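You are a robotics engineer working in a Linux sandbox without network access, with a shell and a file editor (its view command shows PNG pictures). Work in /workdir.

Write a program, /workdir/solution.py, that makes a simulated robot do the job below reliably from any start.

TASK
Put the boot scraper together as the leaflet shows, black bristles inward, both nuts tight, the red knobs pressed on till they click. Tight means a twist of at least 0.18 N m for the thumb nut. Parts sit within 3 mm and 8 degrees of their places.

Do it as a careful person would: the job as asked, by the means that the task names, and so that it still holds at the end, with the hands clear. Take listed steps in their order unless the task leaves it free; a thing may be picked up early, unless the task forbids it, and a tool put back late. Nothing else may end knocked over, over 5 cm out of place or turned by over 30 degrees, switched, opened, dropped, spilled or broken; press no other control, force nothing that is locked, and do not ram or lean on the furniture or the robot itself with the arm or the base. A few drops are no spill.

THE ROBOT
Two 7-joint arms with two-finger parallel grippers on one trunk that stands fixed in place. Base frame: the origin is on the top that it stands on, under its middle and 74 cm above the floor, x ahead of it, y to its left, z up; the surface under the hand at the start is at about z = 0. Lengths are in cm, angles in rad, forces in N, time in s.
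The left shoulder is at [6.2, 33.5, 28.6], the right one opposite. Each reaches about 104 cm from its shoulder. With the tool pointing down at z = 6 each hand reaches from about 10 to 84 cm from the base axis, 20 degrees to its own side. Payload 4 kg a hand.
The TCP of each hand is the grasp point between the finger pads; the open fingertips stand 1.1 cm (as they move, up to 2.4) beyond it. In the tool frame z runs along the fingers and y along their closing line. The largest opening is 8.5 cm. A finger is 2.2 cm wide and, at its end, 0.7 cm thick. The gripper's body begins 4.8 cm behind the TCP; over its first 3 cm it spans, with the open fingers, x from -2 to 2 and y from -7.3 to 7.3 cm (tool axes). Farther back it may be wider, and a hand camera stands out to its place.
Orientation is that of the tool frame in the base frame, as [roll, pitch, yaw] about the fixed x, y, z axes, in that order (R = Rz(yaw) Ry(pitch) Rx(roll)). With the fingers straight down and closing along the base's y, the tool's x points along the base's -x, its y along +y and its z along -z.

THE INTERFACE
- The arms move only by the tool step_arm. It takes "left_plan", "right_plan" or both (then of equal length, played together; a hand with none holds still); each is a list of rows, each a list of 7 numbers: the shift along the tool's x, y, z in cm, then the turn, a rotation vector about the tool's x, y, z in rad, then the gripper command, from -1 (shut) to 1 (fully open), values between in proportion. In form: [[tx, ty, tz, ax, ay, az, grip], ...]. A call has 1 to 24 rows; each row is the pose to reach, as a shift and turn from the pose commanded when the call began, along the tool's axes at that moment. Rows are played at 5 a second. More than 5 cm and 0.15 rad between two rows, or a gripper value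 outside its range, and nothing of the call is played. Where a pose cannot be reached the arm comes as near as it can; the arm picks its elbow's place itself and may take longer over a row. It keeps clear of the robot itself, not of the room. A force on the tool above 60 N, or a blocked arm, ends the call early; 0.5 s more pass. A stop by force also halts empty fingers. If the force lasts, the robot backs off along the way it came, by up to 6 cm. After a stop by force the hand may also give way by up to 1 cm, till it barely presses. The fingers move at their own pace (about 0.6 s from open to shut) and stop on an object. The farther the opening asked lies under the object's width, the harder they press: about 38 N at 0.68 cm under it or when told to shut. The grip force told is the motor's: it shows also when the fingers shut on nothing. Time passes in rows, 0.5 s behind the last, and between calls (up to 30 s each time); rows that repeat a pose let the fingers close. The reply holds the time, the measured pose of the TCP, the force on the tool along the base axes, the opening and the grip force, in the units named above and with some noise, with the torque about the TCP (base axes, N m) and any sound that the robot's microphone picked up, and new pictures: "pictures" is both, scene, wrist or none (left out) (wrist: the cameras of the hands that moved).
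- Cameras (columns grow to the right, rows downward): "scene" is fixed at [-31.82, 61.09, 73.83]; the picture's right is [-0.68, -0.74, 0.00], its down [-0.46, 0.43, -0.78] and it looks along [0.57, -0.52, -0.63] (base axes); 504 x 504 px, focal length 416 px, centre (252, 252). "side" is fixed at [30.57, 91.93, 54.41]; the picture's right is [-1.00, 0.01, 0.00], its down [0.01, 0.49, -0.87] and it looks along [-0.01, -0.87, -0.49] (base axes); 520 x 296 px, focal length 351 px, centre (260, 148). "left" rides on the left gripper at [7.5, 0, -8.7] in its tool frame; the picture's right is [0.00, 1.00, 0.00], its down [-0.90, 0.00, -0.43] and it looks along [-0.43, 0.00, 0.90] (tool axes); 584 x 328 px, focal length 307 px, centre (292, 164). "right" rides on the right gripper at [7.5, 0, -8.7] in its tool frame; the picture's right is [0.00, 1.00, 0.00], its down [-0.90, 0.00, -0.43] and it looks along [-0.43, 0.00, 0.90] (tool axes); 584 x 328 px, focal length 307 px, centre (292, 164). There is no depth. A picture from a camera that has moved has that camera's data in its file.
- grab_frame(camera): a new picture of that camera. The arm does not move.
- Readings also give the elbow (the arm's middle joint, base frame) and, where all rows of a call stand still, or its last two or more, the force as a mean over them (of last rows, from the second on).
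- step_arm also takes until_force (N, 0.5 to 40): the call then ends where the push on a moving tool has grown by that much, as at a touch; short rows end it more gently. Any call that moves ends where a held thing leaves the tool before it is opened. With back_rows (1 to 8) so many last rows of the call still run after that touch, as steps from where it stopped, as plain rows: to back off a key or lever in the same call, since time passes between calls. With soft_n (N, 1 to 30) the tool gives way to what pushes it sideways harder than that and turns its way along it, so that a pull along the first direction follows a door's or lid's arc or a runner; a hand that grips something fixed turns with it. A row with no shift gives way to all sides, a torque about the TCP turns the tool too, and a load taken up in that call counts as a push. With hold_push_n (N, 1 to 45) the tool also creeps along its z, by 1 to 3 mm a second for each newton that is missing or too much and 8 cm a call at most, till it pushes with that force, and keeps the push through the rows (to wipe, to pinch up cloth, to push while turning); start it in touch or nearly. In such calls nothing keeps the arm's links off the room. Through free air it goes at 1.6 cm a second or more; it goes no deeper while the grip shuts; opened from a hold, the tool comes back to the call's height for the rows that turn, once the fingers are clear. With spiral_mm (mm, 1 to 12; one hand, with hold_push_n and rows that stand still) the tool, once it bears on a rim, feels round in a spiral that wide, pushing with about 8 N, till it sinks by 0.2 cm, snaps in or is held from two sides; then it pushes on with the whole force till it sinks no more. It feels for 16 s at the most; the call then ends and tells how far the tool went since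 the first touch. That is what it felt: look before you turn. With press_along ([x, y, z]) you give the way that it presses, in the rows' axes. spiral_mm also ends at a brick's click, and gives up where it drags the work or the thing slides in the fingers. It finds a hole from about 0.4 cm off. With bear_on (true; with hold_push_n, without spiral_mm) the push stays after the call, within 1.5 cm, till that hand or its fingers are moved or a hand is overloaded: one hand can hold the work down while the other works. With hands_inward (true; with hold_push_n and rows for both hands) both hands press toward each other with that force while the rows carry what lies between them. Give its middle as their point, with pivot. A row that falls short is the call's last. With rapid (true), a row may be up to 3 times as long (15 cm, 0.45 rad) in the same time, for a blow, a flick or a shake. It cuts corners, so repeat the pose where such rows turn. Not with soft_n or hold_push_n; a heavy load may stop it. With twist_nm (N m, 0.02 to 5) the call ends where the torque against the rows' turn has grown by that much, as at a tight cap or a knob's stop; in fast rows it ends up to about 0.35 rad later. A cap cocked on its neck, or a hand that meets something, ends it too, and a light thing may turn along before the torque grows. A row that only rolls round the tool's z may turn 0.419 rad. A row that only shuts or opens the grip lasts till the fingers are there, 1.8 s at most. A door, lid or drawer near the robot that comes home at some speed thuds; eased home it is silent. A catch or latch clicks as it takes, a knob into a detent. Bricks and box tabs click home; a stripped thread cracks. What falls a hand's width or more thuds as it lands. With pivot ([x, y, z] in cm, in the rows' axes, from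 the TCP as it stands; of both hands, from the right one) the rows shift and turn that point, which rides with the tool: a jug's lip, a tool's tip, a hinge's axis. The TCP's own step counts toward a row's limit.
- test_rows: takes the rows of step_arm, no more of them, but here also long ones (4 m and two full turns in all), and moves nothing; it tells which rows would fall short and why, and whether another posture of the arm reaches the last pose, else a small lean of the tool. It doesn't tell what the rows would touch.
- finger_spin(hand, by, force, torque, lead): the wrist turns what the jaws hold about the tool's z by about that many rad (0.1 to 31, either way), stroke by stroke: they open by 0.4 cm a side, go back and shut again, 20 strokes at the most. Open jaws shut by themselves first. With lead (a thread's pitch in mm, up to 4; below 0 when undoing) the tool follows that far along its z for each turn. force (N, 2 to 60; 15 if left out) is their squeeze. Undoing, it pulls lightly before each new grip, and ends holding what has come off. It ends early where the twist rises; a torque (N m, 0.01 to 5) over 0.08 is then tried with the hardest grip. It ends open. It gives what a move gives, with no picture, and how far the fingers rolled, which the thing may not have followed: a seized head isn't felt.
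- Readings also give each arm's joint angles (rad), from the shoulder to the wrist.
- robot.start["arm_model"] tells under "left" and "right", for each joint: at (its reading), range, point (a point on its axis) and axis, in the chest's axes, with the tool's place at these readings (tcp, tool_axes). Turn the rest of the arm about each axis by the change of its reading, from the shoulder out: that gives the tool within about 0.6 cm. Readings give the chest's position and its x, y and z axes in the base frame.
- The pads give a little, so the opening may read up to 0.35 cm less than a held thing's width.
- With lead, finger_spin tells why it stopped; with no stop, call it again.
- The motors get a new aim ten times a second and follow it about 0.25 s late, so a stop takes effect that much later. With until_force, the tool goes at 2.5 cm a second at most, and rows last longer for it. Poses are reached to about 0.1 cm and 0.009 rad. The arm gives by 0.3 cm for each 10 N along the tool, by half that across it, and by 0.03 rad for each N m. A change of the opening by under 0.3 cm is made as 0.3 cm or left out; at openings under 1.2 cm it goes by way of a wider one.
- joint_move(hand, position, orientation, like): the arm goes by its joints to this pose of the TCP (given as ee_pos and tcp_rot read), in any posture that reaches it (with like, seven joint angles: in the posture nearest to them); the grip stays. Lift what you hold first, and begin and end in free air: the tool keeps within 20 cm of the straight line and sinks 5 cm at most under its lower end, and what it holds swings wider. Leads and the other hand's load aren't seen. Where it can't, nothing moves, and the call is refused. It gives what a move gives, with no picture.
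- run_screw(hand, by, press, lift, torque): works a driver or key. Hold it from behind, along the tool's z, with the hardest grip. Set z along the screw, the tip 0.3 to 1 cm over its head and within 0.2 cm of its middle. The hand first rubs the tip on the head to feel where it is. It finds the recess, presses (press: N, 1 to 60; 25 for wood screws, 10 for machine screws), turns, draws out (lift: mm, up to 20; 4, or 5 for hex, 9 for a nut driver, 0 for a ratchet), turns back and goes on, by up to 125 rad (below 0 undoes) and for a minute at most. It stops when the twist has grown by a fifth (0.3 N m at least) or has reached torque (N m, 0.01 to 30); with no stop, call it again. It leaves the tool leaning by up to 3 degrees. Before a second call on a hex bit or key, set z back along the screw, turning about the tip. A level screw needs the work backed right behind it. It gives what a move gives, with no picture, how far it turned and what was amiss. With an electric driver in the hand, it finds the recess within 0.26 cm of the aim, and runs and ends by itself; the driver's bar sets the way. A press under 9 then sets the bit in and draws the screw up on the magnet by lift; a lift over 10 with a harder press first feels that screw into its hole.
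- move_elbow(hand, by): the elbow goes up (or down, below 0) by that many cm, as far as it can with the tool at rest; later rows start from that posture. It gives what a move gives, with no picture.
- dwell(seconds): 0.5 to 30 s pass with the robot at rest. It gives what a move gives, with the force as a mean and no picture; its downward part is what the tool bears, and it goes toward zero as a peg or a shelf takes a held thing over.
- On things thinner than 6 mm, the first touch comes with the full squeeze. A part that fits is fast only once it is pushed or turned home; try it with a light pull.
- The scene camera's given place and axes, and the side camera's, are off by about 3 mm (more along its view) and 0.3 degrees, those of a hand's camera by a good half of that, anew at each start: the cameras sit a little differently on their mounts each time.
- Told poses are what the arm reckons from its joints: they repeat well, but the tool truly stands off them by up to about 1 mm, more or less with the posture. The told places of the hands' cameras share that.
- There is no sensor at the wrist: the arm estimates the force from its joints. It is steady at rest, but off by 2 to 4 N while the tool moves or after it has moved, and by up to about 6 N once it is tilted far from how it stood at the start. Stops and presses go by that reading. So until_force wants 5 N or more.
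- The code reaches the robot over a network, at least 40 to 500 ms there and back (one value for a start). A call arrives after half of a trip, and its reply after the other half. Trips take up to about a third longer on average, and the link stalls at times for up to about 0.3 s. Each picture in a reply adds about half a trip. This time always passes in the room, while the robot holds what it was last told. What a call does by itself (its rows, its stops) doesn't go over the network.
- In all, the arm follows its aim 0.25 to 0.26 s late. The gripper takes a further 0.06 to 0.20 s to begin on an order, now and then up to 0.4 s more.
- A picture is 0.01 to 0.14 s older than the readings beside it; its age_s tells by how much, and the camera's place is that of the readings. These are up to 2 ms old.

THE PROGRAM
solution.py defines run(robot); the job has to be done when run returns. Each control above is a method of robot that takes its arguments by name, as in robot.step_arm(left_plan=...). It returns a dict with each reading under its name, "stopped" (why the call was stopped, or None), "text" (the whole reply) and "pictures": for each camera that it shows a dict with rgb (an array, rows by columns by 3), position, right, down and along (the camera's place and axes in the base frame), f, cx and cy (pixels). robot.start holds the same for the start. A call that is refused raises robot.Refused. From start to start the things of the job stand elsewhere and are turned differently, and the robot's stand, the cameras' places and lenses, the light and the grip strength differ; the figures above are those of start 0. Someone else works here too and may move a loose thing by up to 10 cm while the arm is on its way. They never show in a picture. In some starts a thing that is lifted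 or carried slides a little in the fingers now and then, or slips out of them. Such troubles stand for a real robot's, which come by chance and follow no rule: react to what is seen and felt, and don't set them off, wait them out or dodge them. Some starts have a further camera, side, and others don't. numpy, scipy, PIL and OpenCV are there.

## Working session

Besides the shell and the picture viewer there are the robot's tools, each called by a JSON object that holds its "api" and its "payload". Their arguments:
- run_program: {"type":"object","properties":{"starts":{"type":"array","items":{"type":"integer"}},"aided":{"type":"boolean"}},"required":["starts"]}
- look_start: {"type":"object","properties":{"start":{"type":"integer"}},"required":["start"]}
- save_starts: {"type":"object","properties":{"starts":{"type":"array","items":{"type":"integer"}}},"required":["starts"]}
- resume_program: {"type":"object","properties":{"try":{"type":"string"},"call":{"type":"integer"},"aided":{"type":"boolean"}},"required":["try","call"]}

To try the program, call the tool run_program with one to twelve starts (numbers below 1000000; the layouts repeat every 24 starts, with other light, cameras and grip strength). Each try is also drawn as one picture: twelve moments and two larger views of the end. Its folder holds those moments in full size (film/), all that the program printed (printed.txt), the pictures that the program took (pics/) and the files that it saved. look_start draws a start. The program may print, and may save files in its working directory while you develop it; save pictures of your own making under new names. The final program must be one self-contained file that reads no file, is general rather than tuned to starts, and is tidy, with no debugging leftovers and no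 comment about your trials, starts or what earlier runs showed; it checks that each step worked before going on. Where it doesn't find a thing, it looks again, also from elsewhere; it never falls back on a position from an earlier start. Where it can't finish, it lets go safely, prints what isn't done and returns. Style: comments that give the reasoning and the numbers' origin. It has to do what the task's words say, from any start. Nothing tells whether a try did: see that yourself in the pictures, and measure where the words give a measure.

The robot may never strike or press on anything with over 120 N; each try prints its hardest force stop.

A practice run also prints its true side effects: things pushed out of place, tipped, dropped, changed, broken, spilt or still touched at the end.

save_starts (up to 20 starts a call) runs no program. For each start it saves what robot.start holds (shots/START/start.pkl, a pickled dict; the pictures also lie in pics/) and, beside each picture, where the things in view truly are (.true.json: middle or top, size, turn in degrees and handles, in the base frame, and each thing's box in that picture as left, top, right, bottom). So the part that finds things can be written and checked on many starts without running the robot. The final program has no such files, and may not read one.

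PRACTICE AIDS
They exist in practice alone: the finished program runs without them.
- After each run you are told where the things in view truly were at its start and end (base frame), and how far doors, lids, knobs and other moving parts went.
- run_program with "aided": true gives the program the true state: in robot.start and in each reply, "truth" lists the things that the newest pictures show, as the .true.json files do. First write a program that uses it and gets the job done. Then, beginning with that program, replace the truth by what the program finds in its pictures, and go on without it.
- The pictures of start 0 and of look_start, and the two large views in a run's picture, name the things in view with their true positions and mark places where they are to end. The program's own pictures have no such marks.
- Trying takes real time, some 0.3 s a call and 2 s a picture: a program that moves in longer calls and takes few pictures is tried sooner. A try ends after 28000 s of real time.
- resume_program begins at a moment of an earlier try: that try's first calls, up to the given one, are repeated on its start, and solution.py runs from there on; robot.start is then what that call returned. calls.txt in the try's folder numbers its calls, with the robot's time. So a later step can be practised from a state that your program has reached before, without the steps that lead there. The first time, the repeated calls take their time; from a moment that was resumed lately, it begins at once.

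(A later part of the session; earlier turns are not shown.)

```bash
cd /workdir; cat dev/src/50_vision.py dev/src/60_parts.py
```

```text
# --------------------------------------------------------------- pictures
# A pixel's colour is taken as (log r/g, log g/b, mean log), so that the camera's
# cast and exposure are an offset, which the table and the board in view reveal.
# Each paint is a mix of a few looks (lit, shaded, glaring), measured in pictures:
# share, mean colour, spread.
LOOKS = {
    TABLE: [(.8, (.01, .00, 4.95), (.03, .03, .25)), (.2, (.02, .02, 4.40), (.05, .06, .35))],
    PLANK: [(.75, (.17, .30, 5.05), (.035, .05, .2)), (.2, (.18, .33, 4.55), (.045, .07, .35)),
            (.05, (.08, .27, 5.30), (.07, .06, .15))],
    WOOD: [(.45, (.20, .33, 5.00), (.05, .07, .22)), (.5, (.30, .48, 4.30), (.06, .09, .35)),
           (.05, (.08, .28, 5.30), (.07, .07, .15))],
    GREEN: [(.6, (-.30, .26, 4.40), (.10, .08, .28)), (.2, (-.12, .12, 4.95), (.07, .06, .25)),
            (.2, (-.20, .40, 3.80), (.18, .10, .35))],
    RED: [(.5, (1.0, .17, 4.45), (.14, .10, .25)), (.25, (.90, .25, 3.95), (.15, .14, .22)),
          (.25, (.62, .10, 4.85), (.17, .10, .25))],
    BRASS: [(.45, (.27, 1.0, 4.55), (.06, .14, .40)), (.2, (.35, 1.12, 4.10), (.10, .26, .35)),
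            (.1, (.20, .66, 4.60), (.04, .10, .30)), (.15, (.08, .72, 5.35), (.10, .22, .20)),
            (.1, (.00, .06, 5.52), (.04, .10, .12))],
    STEEL: [(.7, (.01, .01, 5.20), (.04, .04, .35)), (.25, (.12, .18, 4.55), (.08, .12, .25)),
            (.05, (-.10, .15, 4.40), (.10, .10, .35))],
    BLACK: [(.7, (.04, .03, 3.50), (.06, .07, .42)), (.3, (.14, .22, 3.70), (.07, .12, .40))],
    BROWN: [(.85, (.44, .36, 3.50), (.11, .11, .35)), (.15, (.27, .25, 3.80), (.09, .12, .35))],
    HOLE: [(.6, (.30, .55, 3.40), (.12, .25, .50)), (.4, (1.25, .15, 3.25), (.22, .08, .33))],
    OTHER: [(.5, (.05, .08, 4.80), (.08, .12, .50)), (.5, (.20, .30, 4.20), (.40, .40, .80))],
    ROBOT: [(.6, (.04, .05, 3.60), (.07, .10, .45)), (.4, (.03, .03, 4.90), (.05, .07, .35))],
}
COLOUR_LOW, COLOUR_STEP, COLOUR_CELLS = np.array([-0.8, -0.4, 2.3]), np.array([0.025, 0.025, 0.1]), (88, 88, 36)
SURE = 3.0  # the most that one pixel may count, as a log likelihood ratio


@functools.lru_cache(None)
def colour_table():
    """The log likelihood of each paint (rows) for each cell of colour space."""
    axes = [low + step * np.arange(n) for low, step, n in zip(COLOUR_LOW, COLOUR_STEP, COLOUR_CELLS)]
    table = np.full((len(PAINTS),) + COLOUR_CELLS, 0.05)  # any paint may look like anything, rarely
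    for paint, looks in LOOKS.items():
        for share, means, spreads in looks:
            bells = [np.exp(-0.5 * ((x - m) / s) ** 2) / (2.507 * s) for x, m, s in zip(axes, means, spreads)]
            table[paint] += share * np.einsum('i,j,k->ijk', *bells)
    return np.log(table).reshape(len(PAINTS), -1).astype(np.float32)


def camera_mount(picture):
    """Where a hand's camera truly sits, seen from its told place.

    The open pads are in view at a known place. The side of each is a light strip
    between dark faces; the camera is where the strips' edges show the most contrast.
    """
    inner, outer, rear = 4.42, 4.97, -2.61
    edges = [((PAD_HALF, s * y, z), s * inward * Y) for s in SIGNS
             for y, inward in ((inner, 1), (outer, -1)) for z in np.linspace(rear + 0.2, 0.2, 12)]
    edges += [((PAD_HALF, s * y, rear), Z) for s in SIGNS for y in np.linspace(inner + 0.12, outer - 0.12, 8)]
    points, inward = map(np.array, zip(*edges))
    points = apply(inverse(CAMERA), np.r_[points + 0.03 * inward, points - 0.03 * inward])
    tone = cv2.GaussianBlur(np.log(np.asarray(picture['rgb'], np.float32).mean(-1) + 10), (0, 0), 0.8)
    best = np.zeros(3)
    for step, n in ((0.06, 12), (0.015, 5)):
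        places = best + step * np.mgrid[-n:n + 1, -n:n + 1, -n:n + 1].reshape(3, -1).T
        local = points - places[:, None]
        pixels = picture['f'] * local[..., :2] / local[..., 2:] + (picture['cx'] - 0.5, picture['cy'] - 0.5)
        light, dark = np.split(cv2.remap(tone, pixels.astype(np.float32), None, cv2.INTER_LINEAR), 2, 1)
        best = places[np.clip(light - dark, -0.3, 0.3).mean(1).argmax()]
    return shift(*best)


class View:
    """A picture with its camera, and with the depths and paints that the model expects in it."""

    def __init__(self, picture, surroundings, mount=np.eye(4)):
        self.told = shift(*picture['position'])
        self.told[:3, :3] = Rotation.from_matrix(
            np.column_stack([picture['right'], picture['down'], picture['along']])).as_matrix()
        self.pose = self.told @ mount
        self.focal, self.centre = picture['f'], np.array([picture['cx'], picture['cy']], float)
        rgb = np.asarray(picture['rgb'], np.float32) + 10  # 10 is about the noise in the dark
        self.size = np.array(rgb.shape[1::-1])
        self.tone = cv2.GaussianBlur(np.sqrt(rgb), (0, 0), 0.6)
        shape = tuple(self.size[::-1] // 2)
        self.backdrop = self.draw(surroundings, (np.full(shape, np.inf), np.full(shape, OTHER)))
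        # The robot's outline is only roughly known, so 4 px round it count as hidden.
        depth, paint = self.backdrop
        robot = ndimage.minimum_filter(np.where(paint == ROBOT, depth, np.inf), 5)
        paint[robot < depth], depth[robot < depth] = ROBOT, robot[robot < depth]

        red, green, blue = np.moveaxis(np.log(cv2.GaussianBlur(rgb, (0, 0), 0.8)), -1, 0)
        colours = np.stack([red - green, green - blue, (red + green + blue) / 3], -1)
        self.cells = self.colour_cells(colours - self.colour_cast(colours[1::2, 1::2]))

    def colour_cast(self, colours):
        """The picture's colour offset, from the pixels that should be table or board and look it."""
        offsets = np.concatenate([colours[self.backdrop[1] == paint] - LOOKS[paint][0][1]
                                  for paint in (TABLE, PLANK)])
        offsets = offsets[np.all(np.abs(offsets) < (0.15, 0.15, 0.7), 1)]
        return np.median(offsets, 0) if len(offsets) > 500 else np.zeros(3)

    @staticmethod
    def colour_cells(colours):
        index = np.moveaxis(np.rint((colours - COLOUR_LOW) / COLOUR_STEP).astype(int), -1, 0)
        return np.ravel_multi_index(tuple(index), COLOUR_CELLS, mode='clip').astype(np.int32)

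    @property
    def eye(self):
        return self.pose[:3, 3]

    def project(self, points):
        """Pixel (column, row) and depth of points."""
        local = (points - self.eye) @ self.pose[:3, :3]
        depth = np.maximum(local[..., 2], 1e-3)
        return self.centre + self.focal * local[..., :2] / depth[..., None], depth

    def rays(self, pixels):
        """Rays through pixels, so long that each advances the depth by one."""
        return (pixels - self.centre) / self.focal @ self.pose[:3, :2].T + self.pose[:3, 2]

    def shows(self, pixels, border=2):
        return np.all((pixels > border) & (pixels < self.size - border), -1)

    def faces(self, place):
        """Whether a thing at this place would be in the picture, at least in part."""
        return self.shows(self.project(place)[0], -20)

    def read(self, image, pixels):
        """Nearest values of a map of the picture, at any resolution."""
        size = np.array(image.shape[1::-1])
        index = np.clip(pixels * size / self.size, 0, size - 1).astype(int)
        return image[index[..., 1], index[..., 0]]

    def window(self, corners):
        """The picture's pixel box (low, high) that holds these corners' hull."""
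        pixels, depth = self.project(corners.reshape(-1, 3))
        if depth.max() < 1:
            return np.zeros(2), np.zeros(2)
        return np.clip(pixels.min(0), 0, self.size), np.clip(pixels.max(0), 0, self.size)

    def draw(self, shape, onto):
        """Half-size maps of depth and paint, with a shape drawn into them."""
        depth, paint = onto[0].copy(), onto[1].copy()
        for k, corners in enumerate(shape.corners()):
            low, high = self.window(corners)
            (left, top), (right, bottom) = (low / 2).astype(int), np.ceil(high / 2).astype(int)
            area = np.s_[top:bottom, left:right]
            if depth[area].size:
                pixels = 2.0 * np.moveaxis(np.mgrid[area][::-1], 0, -1) + 1
                enter = shape[k:k + 1].spans(self.eye, self.rays(pixels.reshape(-1, 2)))[0]
                enter = enter.reshape(pixels.shape[:2])
                nearer = (enter > 0) & (enter < depth[area])
                depth[area][nearer], paint[area][nearer] = enter[nearer], shape.paints[k]
        return depth, paint

    def odds(self, paint, rival, pixels):
        """How much better one paint explains these pixels than another does."""
        cells = self.read(self.cells, pixels)
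        return np.clip(colour_table()[paint, cells] - colour_table()[rival, cells], -SURE, SURE)


class Sight:
    """A view together with everything known in it but the thing that is looked for."""

    def __init__(self, view, others=Shape()):
        self.view = view
        self.depth, self.paint = view.draw(others, view.backdrop)

    def unhidden(self, pixels, depth):
        """Whether these points should show. Things touch what they lie on, hence the 0.7 cm."""
        slack = np.where(self.view.read(self.paint, pixels) == ROBOT, 0.0, 0.7)
        return self.view.shows(pixels) & (depth < self.view.read(self.depth, pixels) + slack)

    def odds(self, paint, pixels):
        """The odds for a paint against the one that is expected there."""
        return self.view.odds(paint, self.view.read(self.paint, pixels), pixels)

    def key_odds(self, paint, pixels):
        """The same, but also against the paints of all other parts."""
        rivals = {WOOD, RED, BRASS, BLACK, BROWN} - {paint}
        return np.min([self.odds(paint, pixels)] + [self.view.odds(paint, r, pixels) + 0.5 for r in rivals], 0)

    def cover(self, shape):
        """Pixels in which a shape would show, its paint in each, and the area that each stands for."""
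        low, high = self.view.window(shape.corners())
        step = max(1.0, np.sqrt(np.prod(high - low) / 4000))
        pixels = np.stack(np.meshgrid(*(np.arange(int(a) + 0.5, b, step) for a, b in zip(low, high))), -1)
        pixels = pixels.reshape(-1, 2)
        depth, paint = shape.cast(self.view.eye, self.view.rays(pixels))
        seen = self.unhidden(pixels, depth) & np.isfinite(depth)
        return pixels[seen], paint[seen], step ** 2


class Outline:
    """A shape's edges, to be matched to pictures. Smooth solids show only against other paints."""

    def __init__(self, shape, step, smooth=()):
        self.shape, self.step, self.smooth = shape, step, smooth
        self.samples = shape.edges(step)
        low, high = shape.bounds()
        self.middle = (low.min(0) + high.max(0)) / 2
        self.radius = length(high.max(0) - self.middle)

    def expected(self, pose, sight):
        """The edge samples that should show, as points, pixels, normals, lengths in px,
        and the paints before and beyond each."""
        view, shape = sight.view, self.shape.at(pose)
        flanks = self.shape.flanks(apply(inverse(pose), view.eye), self.step)
        points, directions, sizes, solids = map(np.concatenate, zip(self.samples, flanks))
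        points = apply(pose, points)
        pixels, depth = view.project(points)
        tangents = view.project(points + (directions * sizes[:, None]) @ pose[:3, :3].T)[0] - pixels
        keep = sight.unhidden(pixels, depth) & (length(tangents) > 0.5)
        keep[keep] = shape.cast(view.eye, view.rays(pixels[keep]))[0] > depth[keep] - 0.06
        points, pixels, tangents = points[keep], pixels[keep], tangents[keep]
        normals = unit(tangents[:, ::-1] * (1, -1))
        beside = np.concatenate([pixels - 1.2 * normals, pixels + 1.2 * normals])
        depth, paints = shape.cast(view.eye, view.rays(beside))
        paints = np.where(np.isfinite(depth), paints, view.read(sight.paint, beside)).reshape(2, -1)
        keep = (paints[0] != paints[1]) | ~np.isin(solids[keep], self.smooth)
        return points[keep], pixels[keep], normals[keep], length(tangents[keep]), paints[:, keep]

    def measure(self, pose, sight, reach):
        """Looks for each edge sample within a reach (cm) across itself.

        The edge is where the tone steps most and the two paints part best. Returned:
        the points, how their pixels move across the edge per cm, the offsets found (px),
        how distinct each is (0 to 1), the lengths (px) and the expected scatter (px).
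        """
        view = sight.view
        points, pixels, normals, sizes, paints = self.expected(pose, sight)
        if not len(points):
            return points, points, sizes, sizes, sizes, sizes
        depth = view.project(points)[1]
        scale = view.focal / depth
        width = np.clip(reach * scale, 1.5, 22)[:, None]
        steps = np.arange(-np.ceil(width.max()) - 1.5, np.ceil(width.max()) + 2, 0.5)
        lines = pixels[:, None] + steps[:, None] * normals[:, None]
        aside = normals[:, None, ::-1] * (1, -1) * np.clip(sizes / 3, 0.5, 2)[:, None, None]
        tone, odds = 0, 0
        for line in (lines - aside, lines, lines + aside):
            tone += cv2.remap(view.tone, (line - 0.5).astype(np.float32), None, cv2.INTER_LINEAR,
                              borderMode=cv2.BORDER_REPLICATE) / 3
            odds += view.odds(paints[0, :, None], paints[1, :, None], line) / 3
        slope = length(tone[:, 2:] - tone[:, :-2])
        parting = (np.cumsum(odds, 1) - odds / 2)[:, 1:-1] / (2 * SURE)
        steps = steps[1:-1]
        merit = 0.7 * parting + 2.0 * np.sqrt(slope) - 1.5 * (steps / width) ** 2
        merit[np.abs(steps) > width] = -np.inf
        # The steepest place within a pixel of the best one, to a fraction by a parabola.
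        rows, best = np.arange(len(points)), merit.argmax(1)
        best = np.where(np.abs(steps - steps[best, None]) <= 1, slope, -1).argmax(1).clip(1, len(steps) - 2)
        before, peak, after = (slope[rows, best + i] for i in (-1, 0, 1))
        offsets = steps[best] + np.clip(0.25 * (after - before) / np.maximum(2 * peak - before - after, 1e-3),
                                        -0.25, 0.25)
        distinct = np.clip((peak - 0.12) / 0.5, 0, 1) * (np.abs(offsets) < width[:, 0] + 0.6)
        # Bristles are ragged by 1.2 mm; other edges are as true as their bevels.
        ragged = np.isin(paints, (BLACK, BROWN)).any(0)
        scatter = 0.45 + np.where(ragged, 0.12, 0.012) * scale
        across = normals @ view.pose[:3, :2].T
        along = np.sum(normals * (pixels - view.centre), 1)[:, None] / view.focal * view.pose[:3, 2]
        return points, (across - along) * scale[:, None], offsets, distinct, sizes, scatter

    def fit(self, pose, sights, reaches, prior=None):
        """Moves the pose onto the edges seen, searching less widely each round.

        A prior is (pose, information matrix of a twist about the shape's middle).
        """
        for reach in reaches:
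            centre = apply(pose, self.middle)
            found = [self.measure(pose, sight, reach) for sight in sights]
            points, gains, offsets, distinct, sizes, scatter = map(np.concatenate, zip(*found))
            slopes = np.c_[gains, np.cross(points - centre, gains)]
            # Neighbouring pixels err alike, so 6 px of edge count as one reading.
            weights = distinct * np.minimum(sizes / 6, 1) / scatter ** 2
            tolerance = 1.5 * scatter + 0.3 * reach * length(gains)
            damping = np.diag(np.repeat([1, self.radius ** 2], 3)) / reach ** 2
            pull, information = np.zeros(6), np.zeros((6, 6))
            if prior is not None:
                information = prior[1]
                pull = information @ twist_between(pose, prior[0], centre)
            twist = np.zeros(6)
            for _ in range(4):
                robust = weights / (1 + ((offsets - slopes @ twist) / tolerance) ** 2) ** 2
                twist = np.linalg.solve(slopes.T * robust @ slopes + damping + information,
                                        slopes.T * robust @ offsets + pull)
            pose = twisted(pose, twist, centre)
        return pose

    def support(self, pose, sight):
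        """The length (px) of the edges that should show, and of those that do, in their place."""
        _, _, offsets, distinct, sizes, scatter = self.measure(pose, sight, 0.3)
        return sizes.sum(), np.sum(sizes * distinct * np.exp(-0.5 * (offsets / (1.5 * scatter)) ** 2))


def belief(pose, shifts, turns, axes=np.eye(3)):
    """A prior for Outline.fit, from standard deviations along and about three axes."""
    information = np.zeros((6, 6))
    information[:3, :3] = axes / np.square(shifts) @ axes.T
    information[3:, 3:] = axes / np.square(turns) @ axes.T
    return pose, information


# ------------------------------------------------------------------ parts

def spread_axes():
    """26 attitudes whose z axes cover the sphere, at most 28 degrees from any direction."""
    return [frame(z, X, (0, 0, 0)) for z in itertools.product((-1, 0, 1), repeat=3) if any(z)]


def mean_over(image, weights):
    """The weighted mean of each cell's surroundings."""
    return cv2.filter2D(image.astype(np.float32), -1, weights / np.abs(weights).sum(), borderType=cv2.BORDER_CONSTANT)


class Kind:
    """What is known of one kind of part, in its own frame."""

    def __init__(self, name, shape, key, count, twins, is_round=False, smooth=()):
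        self.name, self.shape, self.count, self.is_round = name, shape, count, is_round
        self.key = shape[key:key + 1]  # the solid whose paint tells the part from all else
        self.paint = shape.paints[key]
        self.twins = np.array(twins)   # the turns that leave it as it is
        self.outline = Outline(shape, 0.25 if is_round else 0.5, smooth)
        self.points = shape[shape.paints != HOLE].surface(0.6)
        rolls = [turn(Z, end) @ turn(X, roll) for end in circle(3 - len(twins)) for roll in circle(4)]
        self.attitudes = spread_axes() if is_round else rolls

    def middle(self, pose):
        return apply(pose, self.outline.middle)

    def nearest_twin(self, pose, other):
        """Of the poses that look like this one, the one that is turned most like another."""
        if self.is_round:
            return frame(pose[:3, 2], other[:3, 0], pose[:3, 3])
        twins = pose @ self.twins
        return twins[length(rotation_vector(inverse(other) @ twins)).argmin()]

    def apart(self, pose, other):
        """The distance and the angle between two poses of the part."""
        pose = self.nearest_twin(pose, other)
        return length(self.middle(pose) - self.middle(other)), length(rotation_vector(inverse(other) @ pose))

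    def is_at(self, pose, place):
        """Whether a pose is within the task's 3 mm and 8 degrees of a place. The round parts
        sit on pins, which keep them upright; their tilt shows too poorly to ask as much."""
        distance, angle = self.apart(pose, place)
        return distance < 0.3 and angle < (15 if self.is_round else 6) * DEG

    def evidence(self, pose, sight):
        """How much better a picture is explained with the part there than without.

        Colours count per 25 px of area and edges per 3 px of length. Of the edges
        that should show, a third are matched by chance. Holes count once more, against
        the paint round them: they are small, but they tell which way up a part is.
        """
        pixels, paint, area = sight.cover(self.shape.at(pose))
        expected, found = self.outline.support(pose, sight)
        holes = sight.view.odds(HOLE, self.shape.paints[0], pixels[paint == HOLE]).clip(-0.5)
        return (sight.odds(paint, pixels).sum() + 3 * holes.sum()) * area / 25 + (found - expected / 3) / 3

    def key_odds(self, pose, sight):
        """The odds for the key paint, per pixel that should have it."""
        pixels, paint, _ = sight.cover(self.shape.at(pose))
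        return sight.key_odds(self.paint, pixels[paint == self.paint])

    def shows(self, pose, sights):
        """Whether the part is there, going by the share of its edges that show and by its
        key paint. Small parts, with their knurls and glare, show fewer edges."""
        expected, found = np.sum([self.outline.support(pose, sight) for sight in sights], 0)
        odds = np.concatenate([self.key_odds(pose, sight) for sight in sights])
        return len(odds) > 40 and found / (expected + 20) + odds.mean() / 10 > (0.5 if self.is_round else 0.7)

    def is_gone(self, pose, sight):
        """Whether a picture that should show the key paint well shows next to none of it."""
        odds = self.key_odds(pose, sight)
        return len(odds) > 200 and np.percentile(odds, 85) < -1

    def rested(self, pose, supports):
        """The pose raised or lowered by the gap between the part and what is next to it."""
        return shift(0, 0, -supports.clearance(apply(pose, self.points))) @ pose

    def fit(self, pose, sights, supports, reaches, tilt=0.5):
        """Fits a part at rest, which touches its support and tilts by about so much more."""
        for reach in reaches:
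            prior = belief(self.rested(pose, supports), (3, 3, 0.03 + reach / 8), (tilt, tilt, 0.5))
            pose = self.outline.fit(pose, sights, [reach], prior)
        return pose

    def refit(self, expected, sights):
        """The best pose of a part that may stand higher than expected, or askew."""
        twists = [np.r_[rise * Z, 0, 0, 0] for rise in (0, 0.5, 1.0)]
        twists += [np.r_[0.5 * Z, 0.15 * s * axis] for s in SIGNS for axis in (X, Y)]
        guesses = [twisted(expected, twist, self.middle(expected)) for twist in twists]
        poses = [self.outline.fit(pose, sights, (0.4, 0.3, 0.2, 0.15), belief(pose, (0.3,) * 3, (0.1,) * 3))
                 for pose in guesses]
        return max(poses, key=lambda pose: sum(self.evidence(pose, sight) for sight in sights))

    def identify(self, seed, sights, supports):
        """The pose near a seed that the pictures bear out best, and its lead in evidence
        over the best pose that lies another way up."""
        def ranked(poses):
            return sorted(((sum(self.evidence(p, s) for s in sights), p) for p in poses), key=lambda r: -r[0])

        supports = supports.near(seed[:3, 3], 14)
        guesses = [self.rested(self.rested(seed @ attitude @ shift(*-self.key.poses[0, :3, 3]), supports), supports)
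                   for attitude in self.attitudes]
        if self.is_round:
            results = ranked(self.fit(pose, sights, supports, (0.8, 0.5, 0.3)) for pose in guesses)
            guesses = []
            for _, pose in results:
                if all(self.apart(pose, other)[1] > 0.3 for other in guesses):
                    guesses.append(pose)
            results = ranked(self.fit(pose, sights, supports, (0.4, 0.3, 0.2, 0.15)) for pose in guesses[:5])
        else:
            # Held level, the fit can't be led astray by bristles. Then it is freed, from
            # there and from the tilts of a part that hangs over the board's edge.
            results = ranked(self.fit(pose, sights, supports, (1.5, 1.0, 0.6, 0.4), 0.001) for pose in guesses)
            results += ranked([self.fit(results[0][1], sights, supports, (0.3, 0.2, 0.15))])
            for tilt in (0.2, 0.12):
                best = max(results, key=lambda result: result[0])[1]
                tilted = [twisted(best, np.r_[0, 0, 0, apply(turn(Z, a), best[:3, 0]) * tilt], self.middle(best))
                          for a in circle(4)]
                results += ranked(self.fit(self.rested(pose, supports), sights, supports,
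                                           (4 * tilt, 0.4, 0.3, 0.2, 0.15)) for pose in tilted)
        evidence, best = max(results, key=lambda result: result[0])
        rivals = [e for e, pose in results if self.apart(pose, best)[1] > 0.6]
        return best, evidence - max(rivals + [0])

    def seeds(self, sights, ground, grid):
        """Places and headings at which the key paint shows, the likeliest first.

        The grid is a block of points (height, x, y), GRID_STEP apart along x and y.
        """
        points, total, seen = grid.reshape(-1, 3), 0, 0
        for sight in sights:
            pixels, depth = sight.view.project(points)
            shows = sight.unhidden(pixels, depth)
            total += shows * np.maximum(sight.key_odds(self.paint, pixels), -1.5)
            seen += shows
        odds = (total / (seen + 0.3)).reshape(grid.shape[:3])
        headings = circle(1 if self.is_round else 36)[:18]
        cells = GRID_STEP * np.moveaxis(np.mgrid[-13:14, -13:14], 0, -1)
        merit = []
        for heading in headings:
            inside = self.key.halves[0, :2] - 0.3 - np.abs(cells @ turn(Z, heading)[:2, :2])
            kernel, border = np.clip(inside / GRID_STEP + 0.2, 0, 1).prod(-1), np.abs(inside.min(-1) + 2.5) < 0.8
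            # A part's paint ends at its border, unlike that of the floor or of a shadow.
            merit.append([mean_over(layer, kernel) - np.maximum(mean_over(layer, border), 0) for layer in odds])
        merit = np.array(merit)
        while merit.max() > 0.1:
            heading, *cell = np.unravel_index(merit.argmax(), merit.shape)
            seed = shift(*grid[tuple(cell)]) @ turn(Z, headings[heading])
            seed[:3, :3] = ground[:3, :3] @ seed[:3, :3]
            yield seed
            near = np.abs(apply(inverse(seed), grid[0].reshape(-1, 3))[:, :2]) < self.key.halves[0, :2] + 1.2
            merit[:, :, near.all(1).reshape(grid.shape[1:3])] = 0


GRID_STEP = 0.8
SAME, HALF_Z, HALF_Y = np.eye(4), turn(Z, np.pi), turn(Y, np.pi)
SOLE = Kind('sole brush', SOLE_SHAPE, 2, 3, [SAME, HALF_Z], smooth=[2])
BAR = Kind('clamp bar', BAR_SHAPE, 0, 2, [SAME])
NUT = Kind('thumb nut', NUT_SHAPE, 0, 2, [SAME], is_round=True)
SIDE = Kind('side brush', SIDE_SHAPE, 1, 4, [SAME, HALF_Y], smooth=[1])
KNOB = Kind('red knob', KNOB_SHAPE, 0, 2, [SAME], is_round=True, smooth=[1])
KINDS = SOLE, SIDE, BAR, KNOB, NUT
```

```bash
cd /workdir; cat dev/src/70_scene.py
```

```text
# ------------------------------------------------------------------ scene

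DEBUG = None
NEAR_BOARD, ALL_ROUND = ((-26, 23), (-51, 44)), ((-36, 30), (-60, 56))  # x and y spans to search
BASE_OUTLINE, BOARD_OUTLINE = Outline(BASE, 0.6), Outline(BASE + BOARD[:1], 1.5)


def upright_belief(pose, sideways, height):
    """The prior for the scraper's base, which stands flat on the table."""
    return belief(pose, (sideways, sideways, height), (0.003, 0.003, sideways / 15))


def levelled(pose):
    """The pose set flat on the table, which is the plane z = 0 that the robot stands on."""
    return frame(Z, pose[:3, 0], (pose[0, 3], pose[1, 3], 0))


def find_base(views):
    """The scraper's frame from these views, or None."""
    sights = [Sight(view) for view in views]
    grid = np.moveaxis(np.mgrid[0:100, -80:80, PLATE_TOP:PLATE_TOP + 0.5], 0, -1)[:, :, 0]
    green = 0
    for sight in sights:
        pixels, depth = sight.view.project(grid)
        odds = np.minimum(sight.view.odds(GREEN, OTHER, pixels), sight.view.odds(GREEN, ROBOT, pixels))
        green += np.clip(odds, -1, 1) * sight.unhidden(pixels, depth)
    # The plate is a green rectangle with a 4 cm border that isn't green.
    cells, results = np.moveaxis(np.mgrid[-23:24, -23:24], 0, -1), []
    for heading in circle(72)[:36]:
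        out = (np.abs(cells @ turn(Z, heading)[:2, :2]) - (PLATE_X, PLATE_Y)).max(-1)
        merit = mean_over(green, np.select([out < 0, out < 4], [1.0, -0.5]))
        x, y, _ = grid.reshape(-1, 3)[merit.argmax()]
        results.append((merit.max(), shift(x, y, 0) @ turn(Z, heading)))
    base = max(results, key=lambda result: result[0])[1]
    base = BOARD_OUTLINE.fit(base, sights, (3, 2, 1.5, 1, 0.7), upright_belief(base, 4, 0.05))
    odds = np.concatenate([sight.odds(GREEN, sight.cover(BASE[:1].at(base))[0]) for sight in sights])
    if len(odds) < 300 or odds.mean() < 0:
        return None

    def leaflet_shows(pose):
        """The base looks the same both ways round. The leaflet is bright and full of
        print, and neither it nor the wall can be where the robot is."""
        if STATION.at(pose).clearance((MAST + COLUMNS).poses[:, :3, 3]) < 2:
            return -np.inf
        face, total = pose @ LEAFLET.poses[0], 0
        for sight in sights:
            grey = sight.view.tone.mean(-1)
            detail = cv2.GaussianBlur(np.abs(grey - cv2.GaussianBlur(grey, (0, 0), 2)), (0, 0), 1)
            paper = (detail > 0.25) & (cv2.dilate(grey, np.ones((5, 5))) > np.percentile(grey, 75))
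            pixels, depth = sight.view.project(apply(face, np.mgrid[-13:14, -19:20, 1.5:2].reshape(3, -1).T))
            shows = sight.unhidden(pixels, depth) & ((sight.view.eye - face[:3, 3]) @ face[:3, 2] > 0)
            total += np.sum((sight.view.read(paper, pixels) - 0.35) * shows)
        return total

    return levelled(max(base, base @ HALF_Z, key=leaflet_shows))


class Part:
    def __init__(self, kind, pose):
        self.kind, self.pose = kind, pose
        self.seat = None      # once the part is on one
        self.is_home = False  # a nut once it is tight, a knob once it has clicked
        self.is_lost = False  # once it has slipped from the fingers

    @property
    def shape(self):
        return self.kind.shape.at(self.pose)

    @property
    def middle(self):
        return self.kind.middle(self.pose)


class Scene:
    """Where everything is, and the looking that keeps this true."""

    def __init__(self, body):
        self.body, self.parts = body, []
        self.failures = []  # the arm's side and the tool's pose of each way that has gone wrong
        for arm in body.arms:
            arm.mount = camera_mount(body.robot.start['pictures'][arm.side])
        self.base = self.first_sight_of_base()
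        for arm in body.arms:
            arm.rest = self.rest_posture(arm)

    def first_sight_of_base(self):
        """From the fixed cameras; if the arms hide it, they rise and the hands' cameras help."""
        pictures = dict(self.body.robot.start['pictures'])
        for _ in range(3):
            around = MAST + COLUMNS + union(arm.shape() for arm in self.body.arms) + box(TABLE, 70, 60, (-4, 0))
            base = find_base([View(picture, around) for picture in pictures.values()])
            if base is not None:
                return base
            for arm in self.body.arms:
                arm.slide(shift(-5, 0, 10) @ arm.tool)
            pictures = {name: self.body.robot.grab_frame(camera=name)['pictures'][name] for name in pictures}
        raise Setback("the scraper's base wasn't found")

    def rest_posture(self, arm):
        """The hand hangs 40 cm over the table, as far to its own side as the wall allows."""
        for bearing in np.arange(60, -61, -10) * DEG * np.sign(SHOULDERS[arm.side][1]):
            tool = shift(*SHOULDERS[arm.side][:2], 40) @ turn(Z, bearing) @ shift(32, 0, 0) @ turn(X, np.pi)
            options, costs = postures(arm.side, tool[None])
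            posture = options[0, costs[0].argmin()]
            if arm.clearance(posture[None], self.fixtures()) >= 3:
                return posture
        return arm.posture

    def fixtures(self):
        return (TABLE_TOP + BOARD + STATION).at(self.base) + MAST + COLUMNS

    def things(self, but=None):
        return BASE.at(self.base) + union(part.shape for part in self.parts if part is not but and not part.is_lost)

    def supports(self, but=None):
        return (TABLE_TOP + BOARD).at(self.base) + self.things(but)

    def obstacles(self, arm, but=None):
        """All that this arm must keep clear of, with the other arm at rest."""
        return self.fixtures() + self.things(but) + arm.other.shape(arm.other.rest)

    def loose(self, *kinds):
        return [part for part in self.parts if part.kind in kinds and part.seat is None]

    def part_on(self, seat):
        return next((part for part in self.parts if part.seat is seat), None)

    def is_on_plate(self, part):
        return np.all(np.abs(apply(inverse(self.base), part.middle)[:2]) < (PLATE_X, PLATE_Y))

    def neighbours(self, part):
        """The loose parts that are near enough to keep fingers from this one."""
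        cloud = apply(part.pose, part.kind.points)
        return [other for other in self.loose(*KINDS)
                if other is not part and other.shape.clearance(cloud, enough=5) < 4]

    def failures_near(self, part):
        return sum(length(tool[:3, 3] - part.middle) < part.kind.outline.radius + 3 for _, tool in self.failures)

    def missing(self, kind):
        return kind.count - sum(part.kind is kind for part in self.parts)

    def park(self, arm):
        if not arm.is_resting:
            arm.travel(arm.rest, self.fixtures() + self.things() + arm.other.shape())

    def go(self, arm, posture):
        self.park(arm.other)
        arm.travel(posture, self.obstacles(arm, arm.part))

    def view(self, arm):
        """A new picture from this hand."""
        picture = self.body.robot.grab_frame(camera=arm.side)['pictures'][arm.side]
        return View(picture, self.fixtures() + arm.shape() + arm.other.shape(), arm.mount)

    def look_at(self, target, distance, slant, earlier=(), but=None):
        """Takes a picture of a place, from about this slant and away from the earlier eyes."""
        outward = np.array([Z] + [apply(turn(Z, bearing) @ turn(Y, tilt * DEG), Z)
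                                  for tilt in (15, 30, 45) for bearing in circle(12)])
        # The target is put 6 degrees above the picture's middle, well clear of the fingers.
        cameras = np.array([frame(-out, X, target + distance * out) @ turn(Z, circle(12)) for out in outward])
        tools = cameras.reshape(-1, 4, 4) @ turn(X, -6 * DEG) @ inverse(CAMERA)
        around = np.r_[[target], target + 1.5 * apply(turn(Z, circle(6)), X)]
        blockers = self.fixtures() + self.things(but)
        hidden = [np.mean(blockers.cast(eye, around - eye)[0] < 0.9) for eye in target + distance * outward]
        wish = 4 * np.abs(angle_between(outward, Z) - slant) + 15 * np.array(hidden)
        for view in earlier:
            wish += 12 * np.maximum(0.75 - angle_between(outward, view.eye - target), 0)
        wish = np.repeat(wish, 12) + 6 * np.maximum(angle_between(tools[:, :3, 2], -Z) - 0.5, 0)
        choices = []
        for arm in self.body.arms:
            options, costs = postures(arm.side, tools)
            costs = costs + effort(arm.posture, options) + wish[:, None] + arm.reluctance(target)
            choices += [(c.min(), arm, q[c.argmin()]) for q, c in zip(options, costs) if np.isfinite(c.min())]
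        obstacles = {arm: self.obstacles(arm) for arm in self.body.arms}
        clear = ((arm, posture) for _, arm, posture in sorted(choices, key=lambda choice: choice[0])
                 if arm.clearance(posture[None], obstacles[arm]) >= 2.5)
        for arm, posture in itertools.islice(clear, 6):
            try:
                self.go(arm, posture)
                return self.view(arm)
            except NoWay:
                continue
        raise NoWay('no place to look from')

    def sights(self, views, place, but=None):
        """The views that show a place, with all that is known in them but one part."""
        others = self.things(but)
        return [Sight(view, others) for view in views if view.faces(place)]

    def base_in(self, views, but=None):
        """The scraper's frame as these views show it. From close by, this makes up for the arm's
        own error in that posture, which is up to a millimetre."""
        others = self.things(but)[len(BASE):] + (but.shape if but else Shape())
        prior = belief(self.base, (0.12, 0.12, 0.05), (0.002, 0.002, 0.004))
        return BASE_OUTLINE.fit(self.base, [Sight(view, others) for view in views], (0.4, 0.25, 0.15), prior)

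    def survey(self):
        """Finds all loose parts anew: along the board first, then round it till none is missing."""
        rounds = [[(-4, y, 0.1) for y in (36, 18, 0, -20, -40)],
                  [(-20, -44, 0.4), (8, -30, 0.5), (-20, -20, 0.4)],
                  [(-20, 10, 0.4), (8, 24, 0.5), (-18, 36, 0.4)],
                  [(0, 0, 0.6), (-8, -30, 0.7), (-8, 28, 0.7)]]
        views = []
        for places in rounds:
            for x, y, slant in places:
                with contextlib.suppress(NoWay):
                    views.append(self.look_at(apply(self.base, (x, y, 2)), 42, slant))
            self.parts = [part for part in self.parts if part.seat is not None]
            others = self.things()[len(BASE):]
            self.base = levelled(BASE_OUTLINE.fit(self.base, [Sight(view, others) for view in views],
                                                  (1.2, 0.8, 0.5, 0.3, 0.2), upright_belief(self.base, 2, 0.05)))
            self.find_parts(views, NEAR_BOARD if places is rounds[0] else ALL_ROUND)
            if not any(self.missing(kind) for kind in KINDS):
                return

    def search(self, kind, views, area, ruled_out, but=None):
        """The pose and lead of the likeliest part of a kind in an area, given as x and y
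        spans in the scraper's frame, or None. Seeds that came to nothing are noted."""
        heights, xs, ys = np.mgrid[1:9:1.5, slice(*area[0], GRID_STEP), slice(*area[1], GRID_STEP)]
        grid, others = apply(self.base, np.stack([xs, ys, heights], -1)), self.things(but)
        sights = [Sight(view, others) for view in views]
        for seed in itertools.islice(kind.seeds(sights, self.base, grid), 10):
            showing = [sight for sight in sights if sight.view.faces(seed[:3, 3])]
            if showing and not any(np.allclose(seed, other) for other in ruled_out):
                pose, lead = kind.identify(seed, showing, self.supports(but))
                is_apart = (self.fixtures() + others).clearance(apply(pose, kind.points)) > -0.9
                if is_apart and kind.shows(pose, showing):
                    return pose, lead
                ruled_out.append(seed)
        return None

    def find_parts(self, views, area):
        """Adds the missing parts that these views show."""
        for kind in KINDS:
            ruled_out = []
            while self.missing(kind) and (found := self.search(kind, views, area, ruled_out)):
                self.parts.append(Part(kind, found[0]))

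    def refresh(self, views, but=None):
        """Fits the loose parts again in these views, and tells whether all are still there."""
        for part in self.parts:
            sights = self.sights(views, part.middle, part) if part.seat is None and part is not but else []
            if any(part.kind.is_gone(part.pose, sight) for sight in sights):
                return False
            if sights:
                prior = belief(part.pose, (0.2, 0.2, 0.03), (0.01, 0.01, 0.04))
                pose = part.kind.outline.fit(part.pose, sights, (0.4, 0.25), prior)
                if part.kind.shows(pose, sights):
                    part.pose = pose
        return True

    def examine(self, part):
        """Looks at a part closely, from two or more sides, till it is clear how it lies."""
        kind, views, found = part.kind, [], None
        x, y, _ = apply(inverse(self.base), part.middle)
        reach = kind.outline.radius + 4
        while len(views) < 5 and not (found and found[1] > 15):
            views.append(self.look_at(part.middle, 21 if kind.is_round else 25, 0.5, views, part))
            if len(views) > 1:
                found = self.search(kind, views, ((x - reach, x + reach), (y - reach, y + reach)), [], part)
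                part.pose = found[0] if found else part.pose
                if any(kind.is_gone(part.pose, sight) for sight in self.sights(views, part.middle, part)):
                    raise Setback("a %s isn't where it was" % kind.name)
        if not found or not self.refresh(views, part):
            raise Setback('something has been moved')

    def look_in_hand(self, arm):
        """Takes a picture and finds the held part between the fingers, where it may have slid."""
        part, kind, view = arm.part, arm.part.kind, self.view(arm)
        sight, axes, pads = Sight(view, self.things(part)), arm.tool[:3, :3], apply(arm.tool, 1.5 * Z)
        expected = arm.tool @ inverse(arm.first_hold)
        steady = kind.outline.fit(expected, [sight], (0.3, 0.2, 0.15),
                                  belief(expected, (0.08, 0.03, 0.05), (0.01, 0.015, 0.01), axes))
        slid = []
        for x, z, pitch in itertools.product((-0.7, 0, 0.7), (0, 0.7), (-0.25, 0, 0.25)):
            pose = twisted(expected, np.r_[axes @ (x, 0, z), axes[:, 1] * pitch], pads)
            slid.append(kind.outline.fit(pose, [sight], (0.7, 0.45, 0.3, 0.2, 0.15),
                                         belief(pose, (1, 0.05, 1), (0.02, 0.3, 0.03), axes)))
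        # One picture says little about depth, so a slide has to explain it clearly better.
        best = max(slid, key=lambda pose: kind.evidence(pose, sight))
        has_slid = kind.evidence(best, sight) > 1.1 * kind.evidence(steady, sight) + 15
        if DEBUG: DEBUG(kind, [sight], steady, best, axes)
        part.pose = kind.nearest_twin(best if has_slid else steady, expected)
        arm.hold = inverse(part.pose) @ arm.tool
        if has_slid:
            arm.first_hold = arm.hold
        return view

    def confirm(self, part, seat, height, views):
        """Whether a part sits so high over its seat, seen from two sides, or from more in doubt."""
        kind, nominal = part.kind, raised(seat.pose, height)
        part.pose = kind.nearest_twin(self.base @ nominal, part.pose)
        while len(views) < 4:
            views = views + [self.look_at(part.middle, 22, 0.7, views, part)]
            sights = self.sights(views, part.middle, part)
            if len(sights) > 1:
                expected = kind.nearest_twin(self.base_in(views, part) @ nominal, part.pose)
                seen = kind.refit(expected, sights)
                if DEBUG: log('   confirm', twist_between(expected, kind.nearest_twin(seen, expected), kind.middle(expected)) * [1, 1, 1, 57, 57, 57], kind.shows(seen, sights), len(sights))
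                if kind.is_at(seen, expected) and kind.shows(seen, sights):
                    return True
        return False

    def adopt(self, part):
        """Takes note of a loose part that lies on a free seat as it should; tells whether it does."""
        for seat in SEATS:
            if seat.kind is part.kind and not self.part_on(seat) and any(
                    part.kind.is_at(part.pose, raised(self.base @ seat.pose, height)) for height in (0, seat.proud)):
                part.seat = seat
        return part.seat is not None
```

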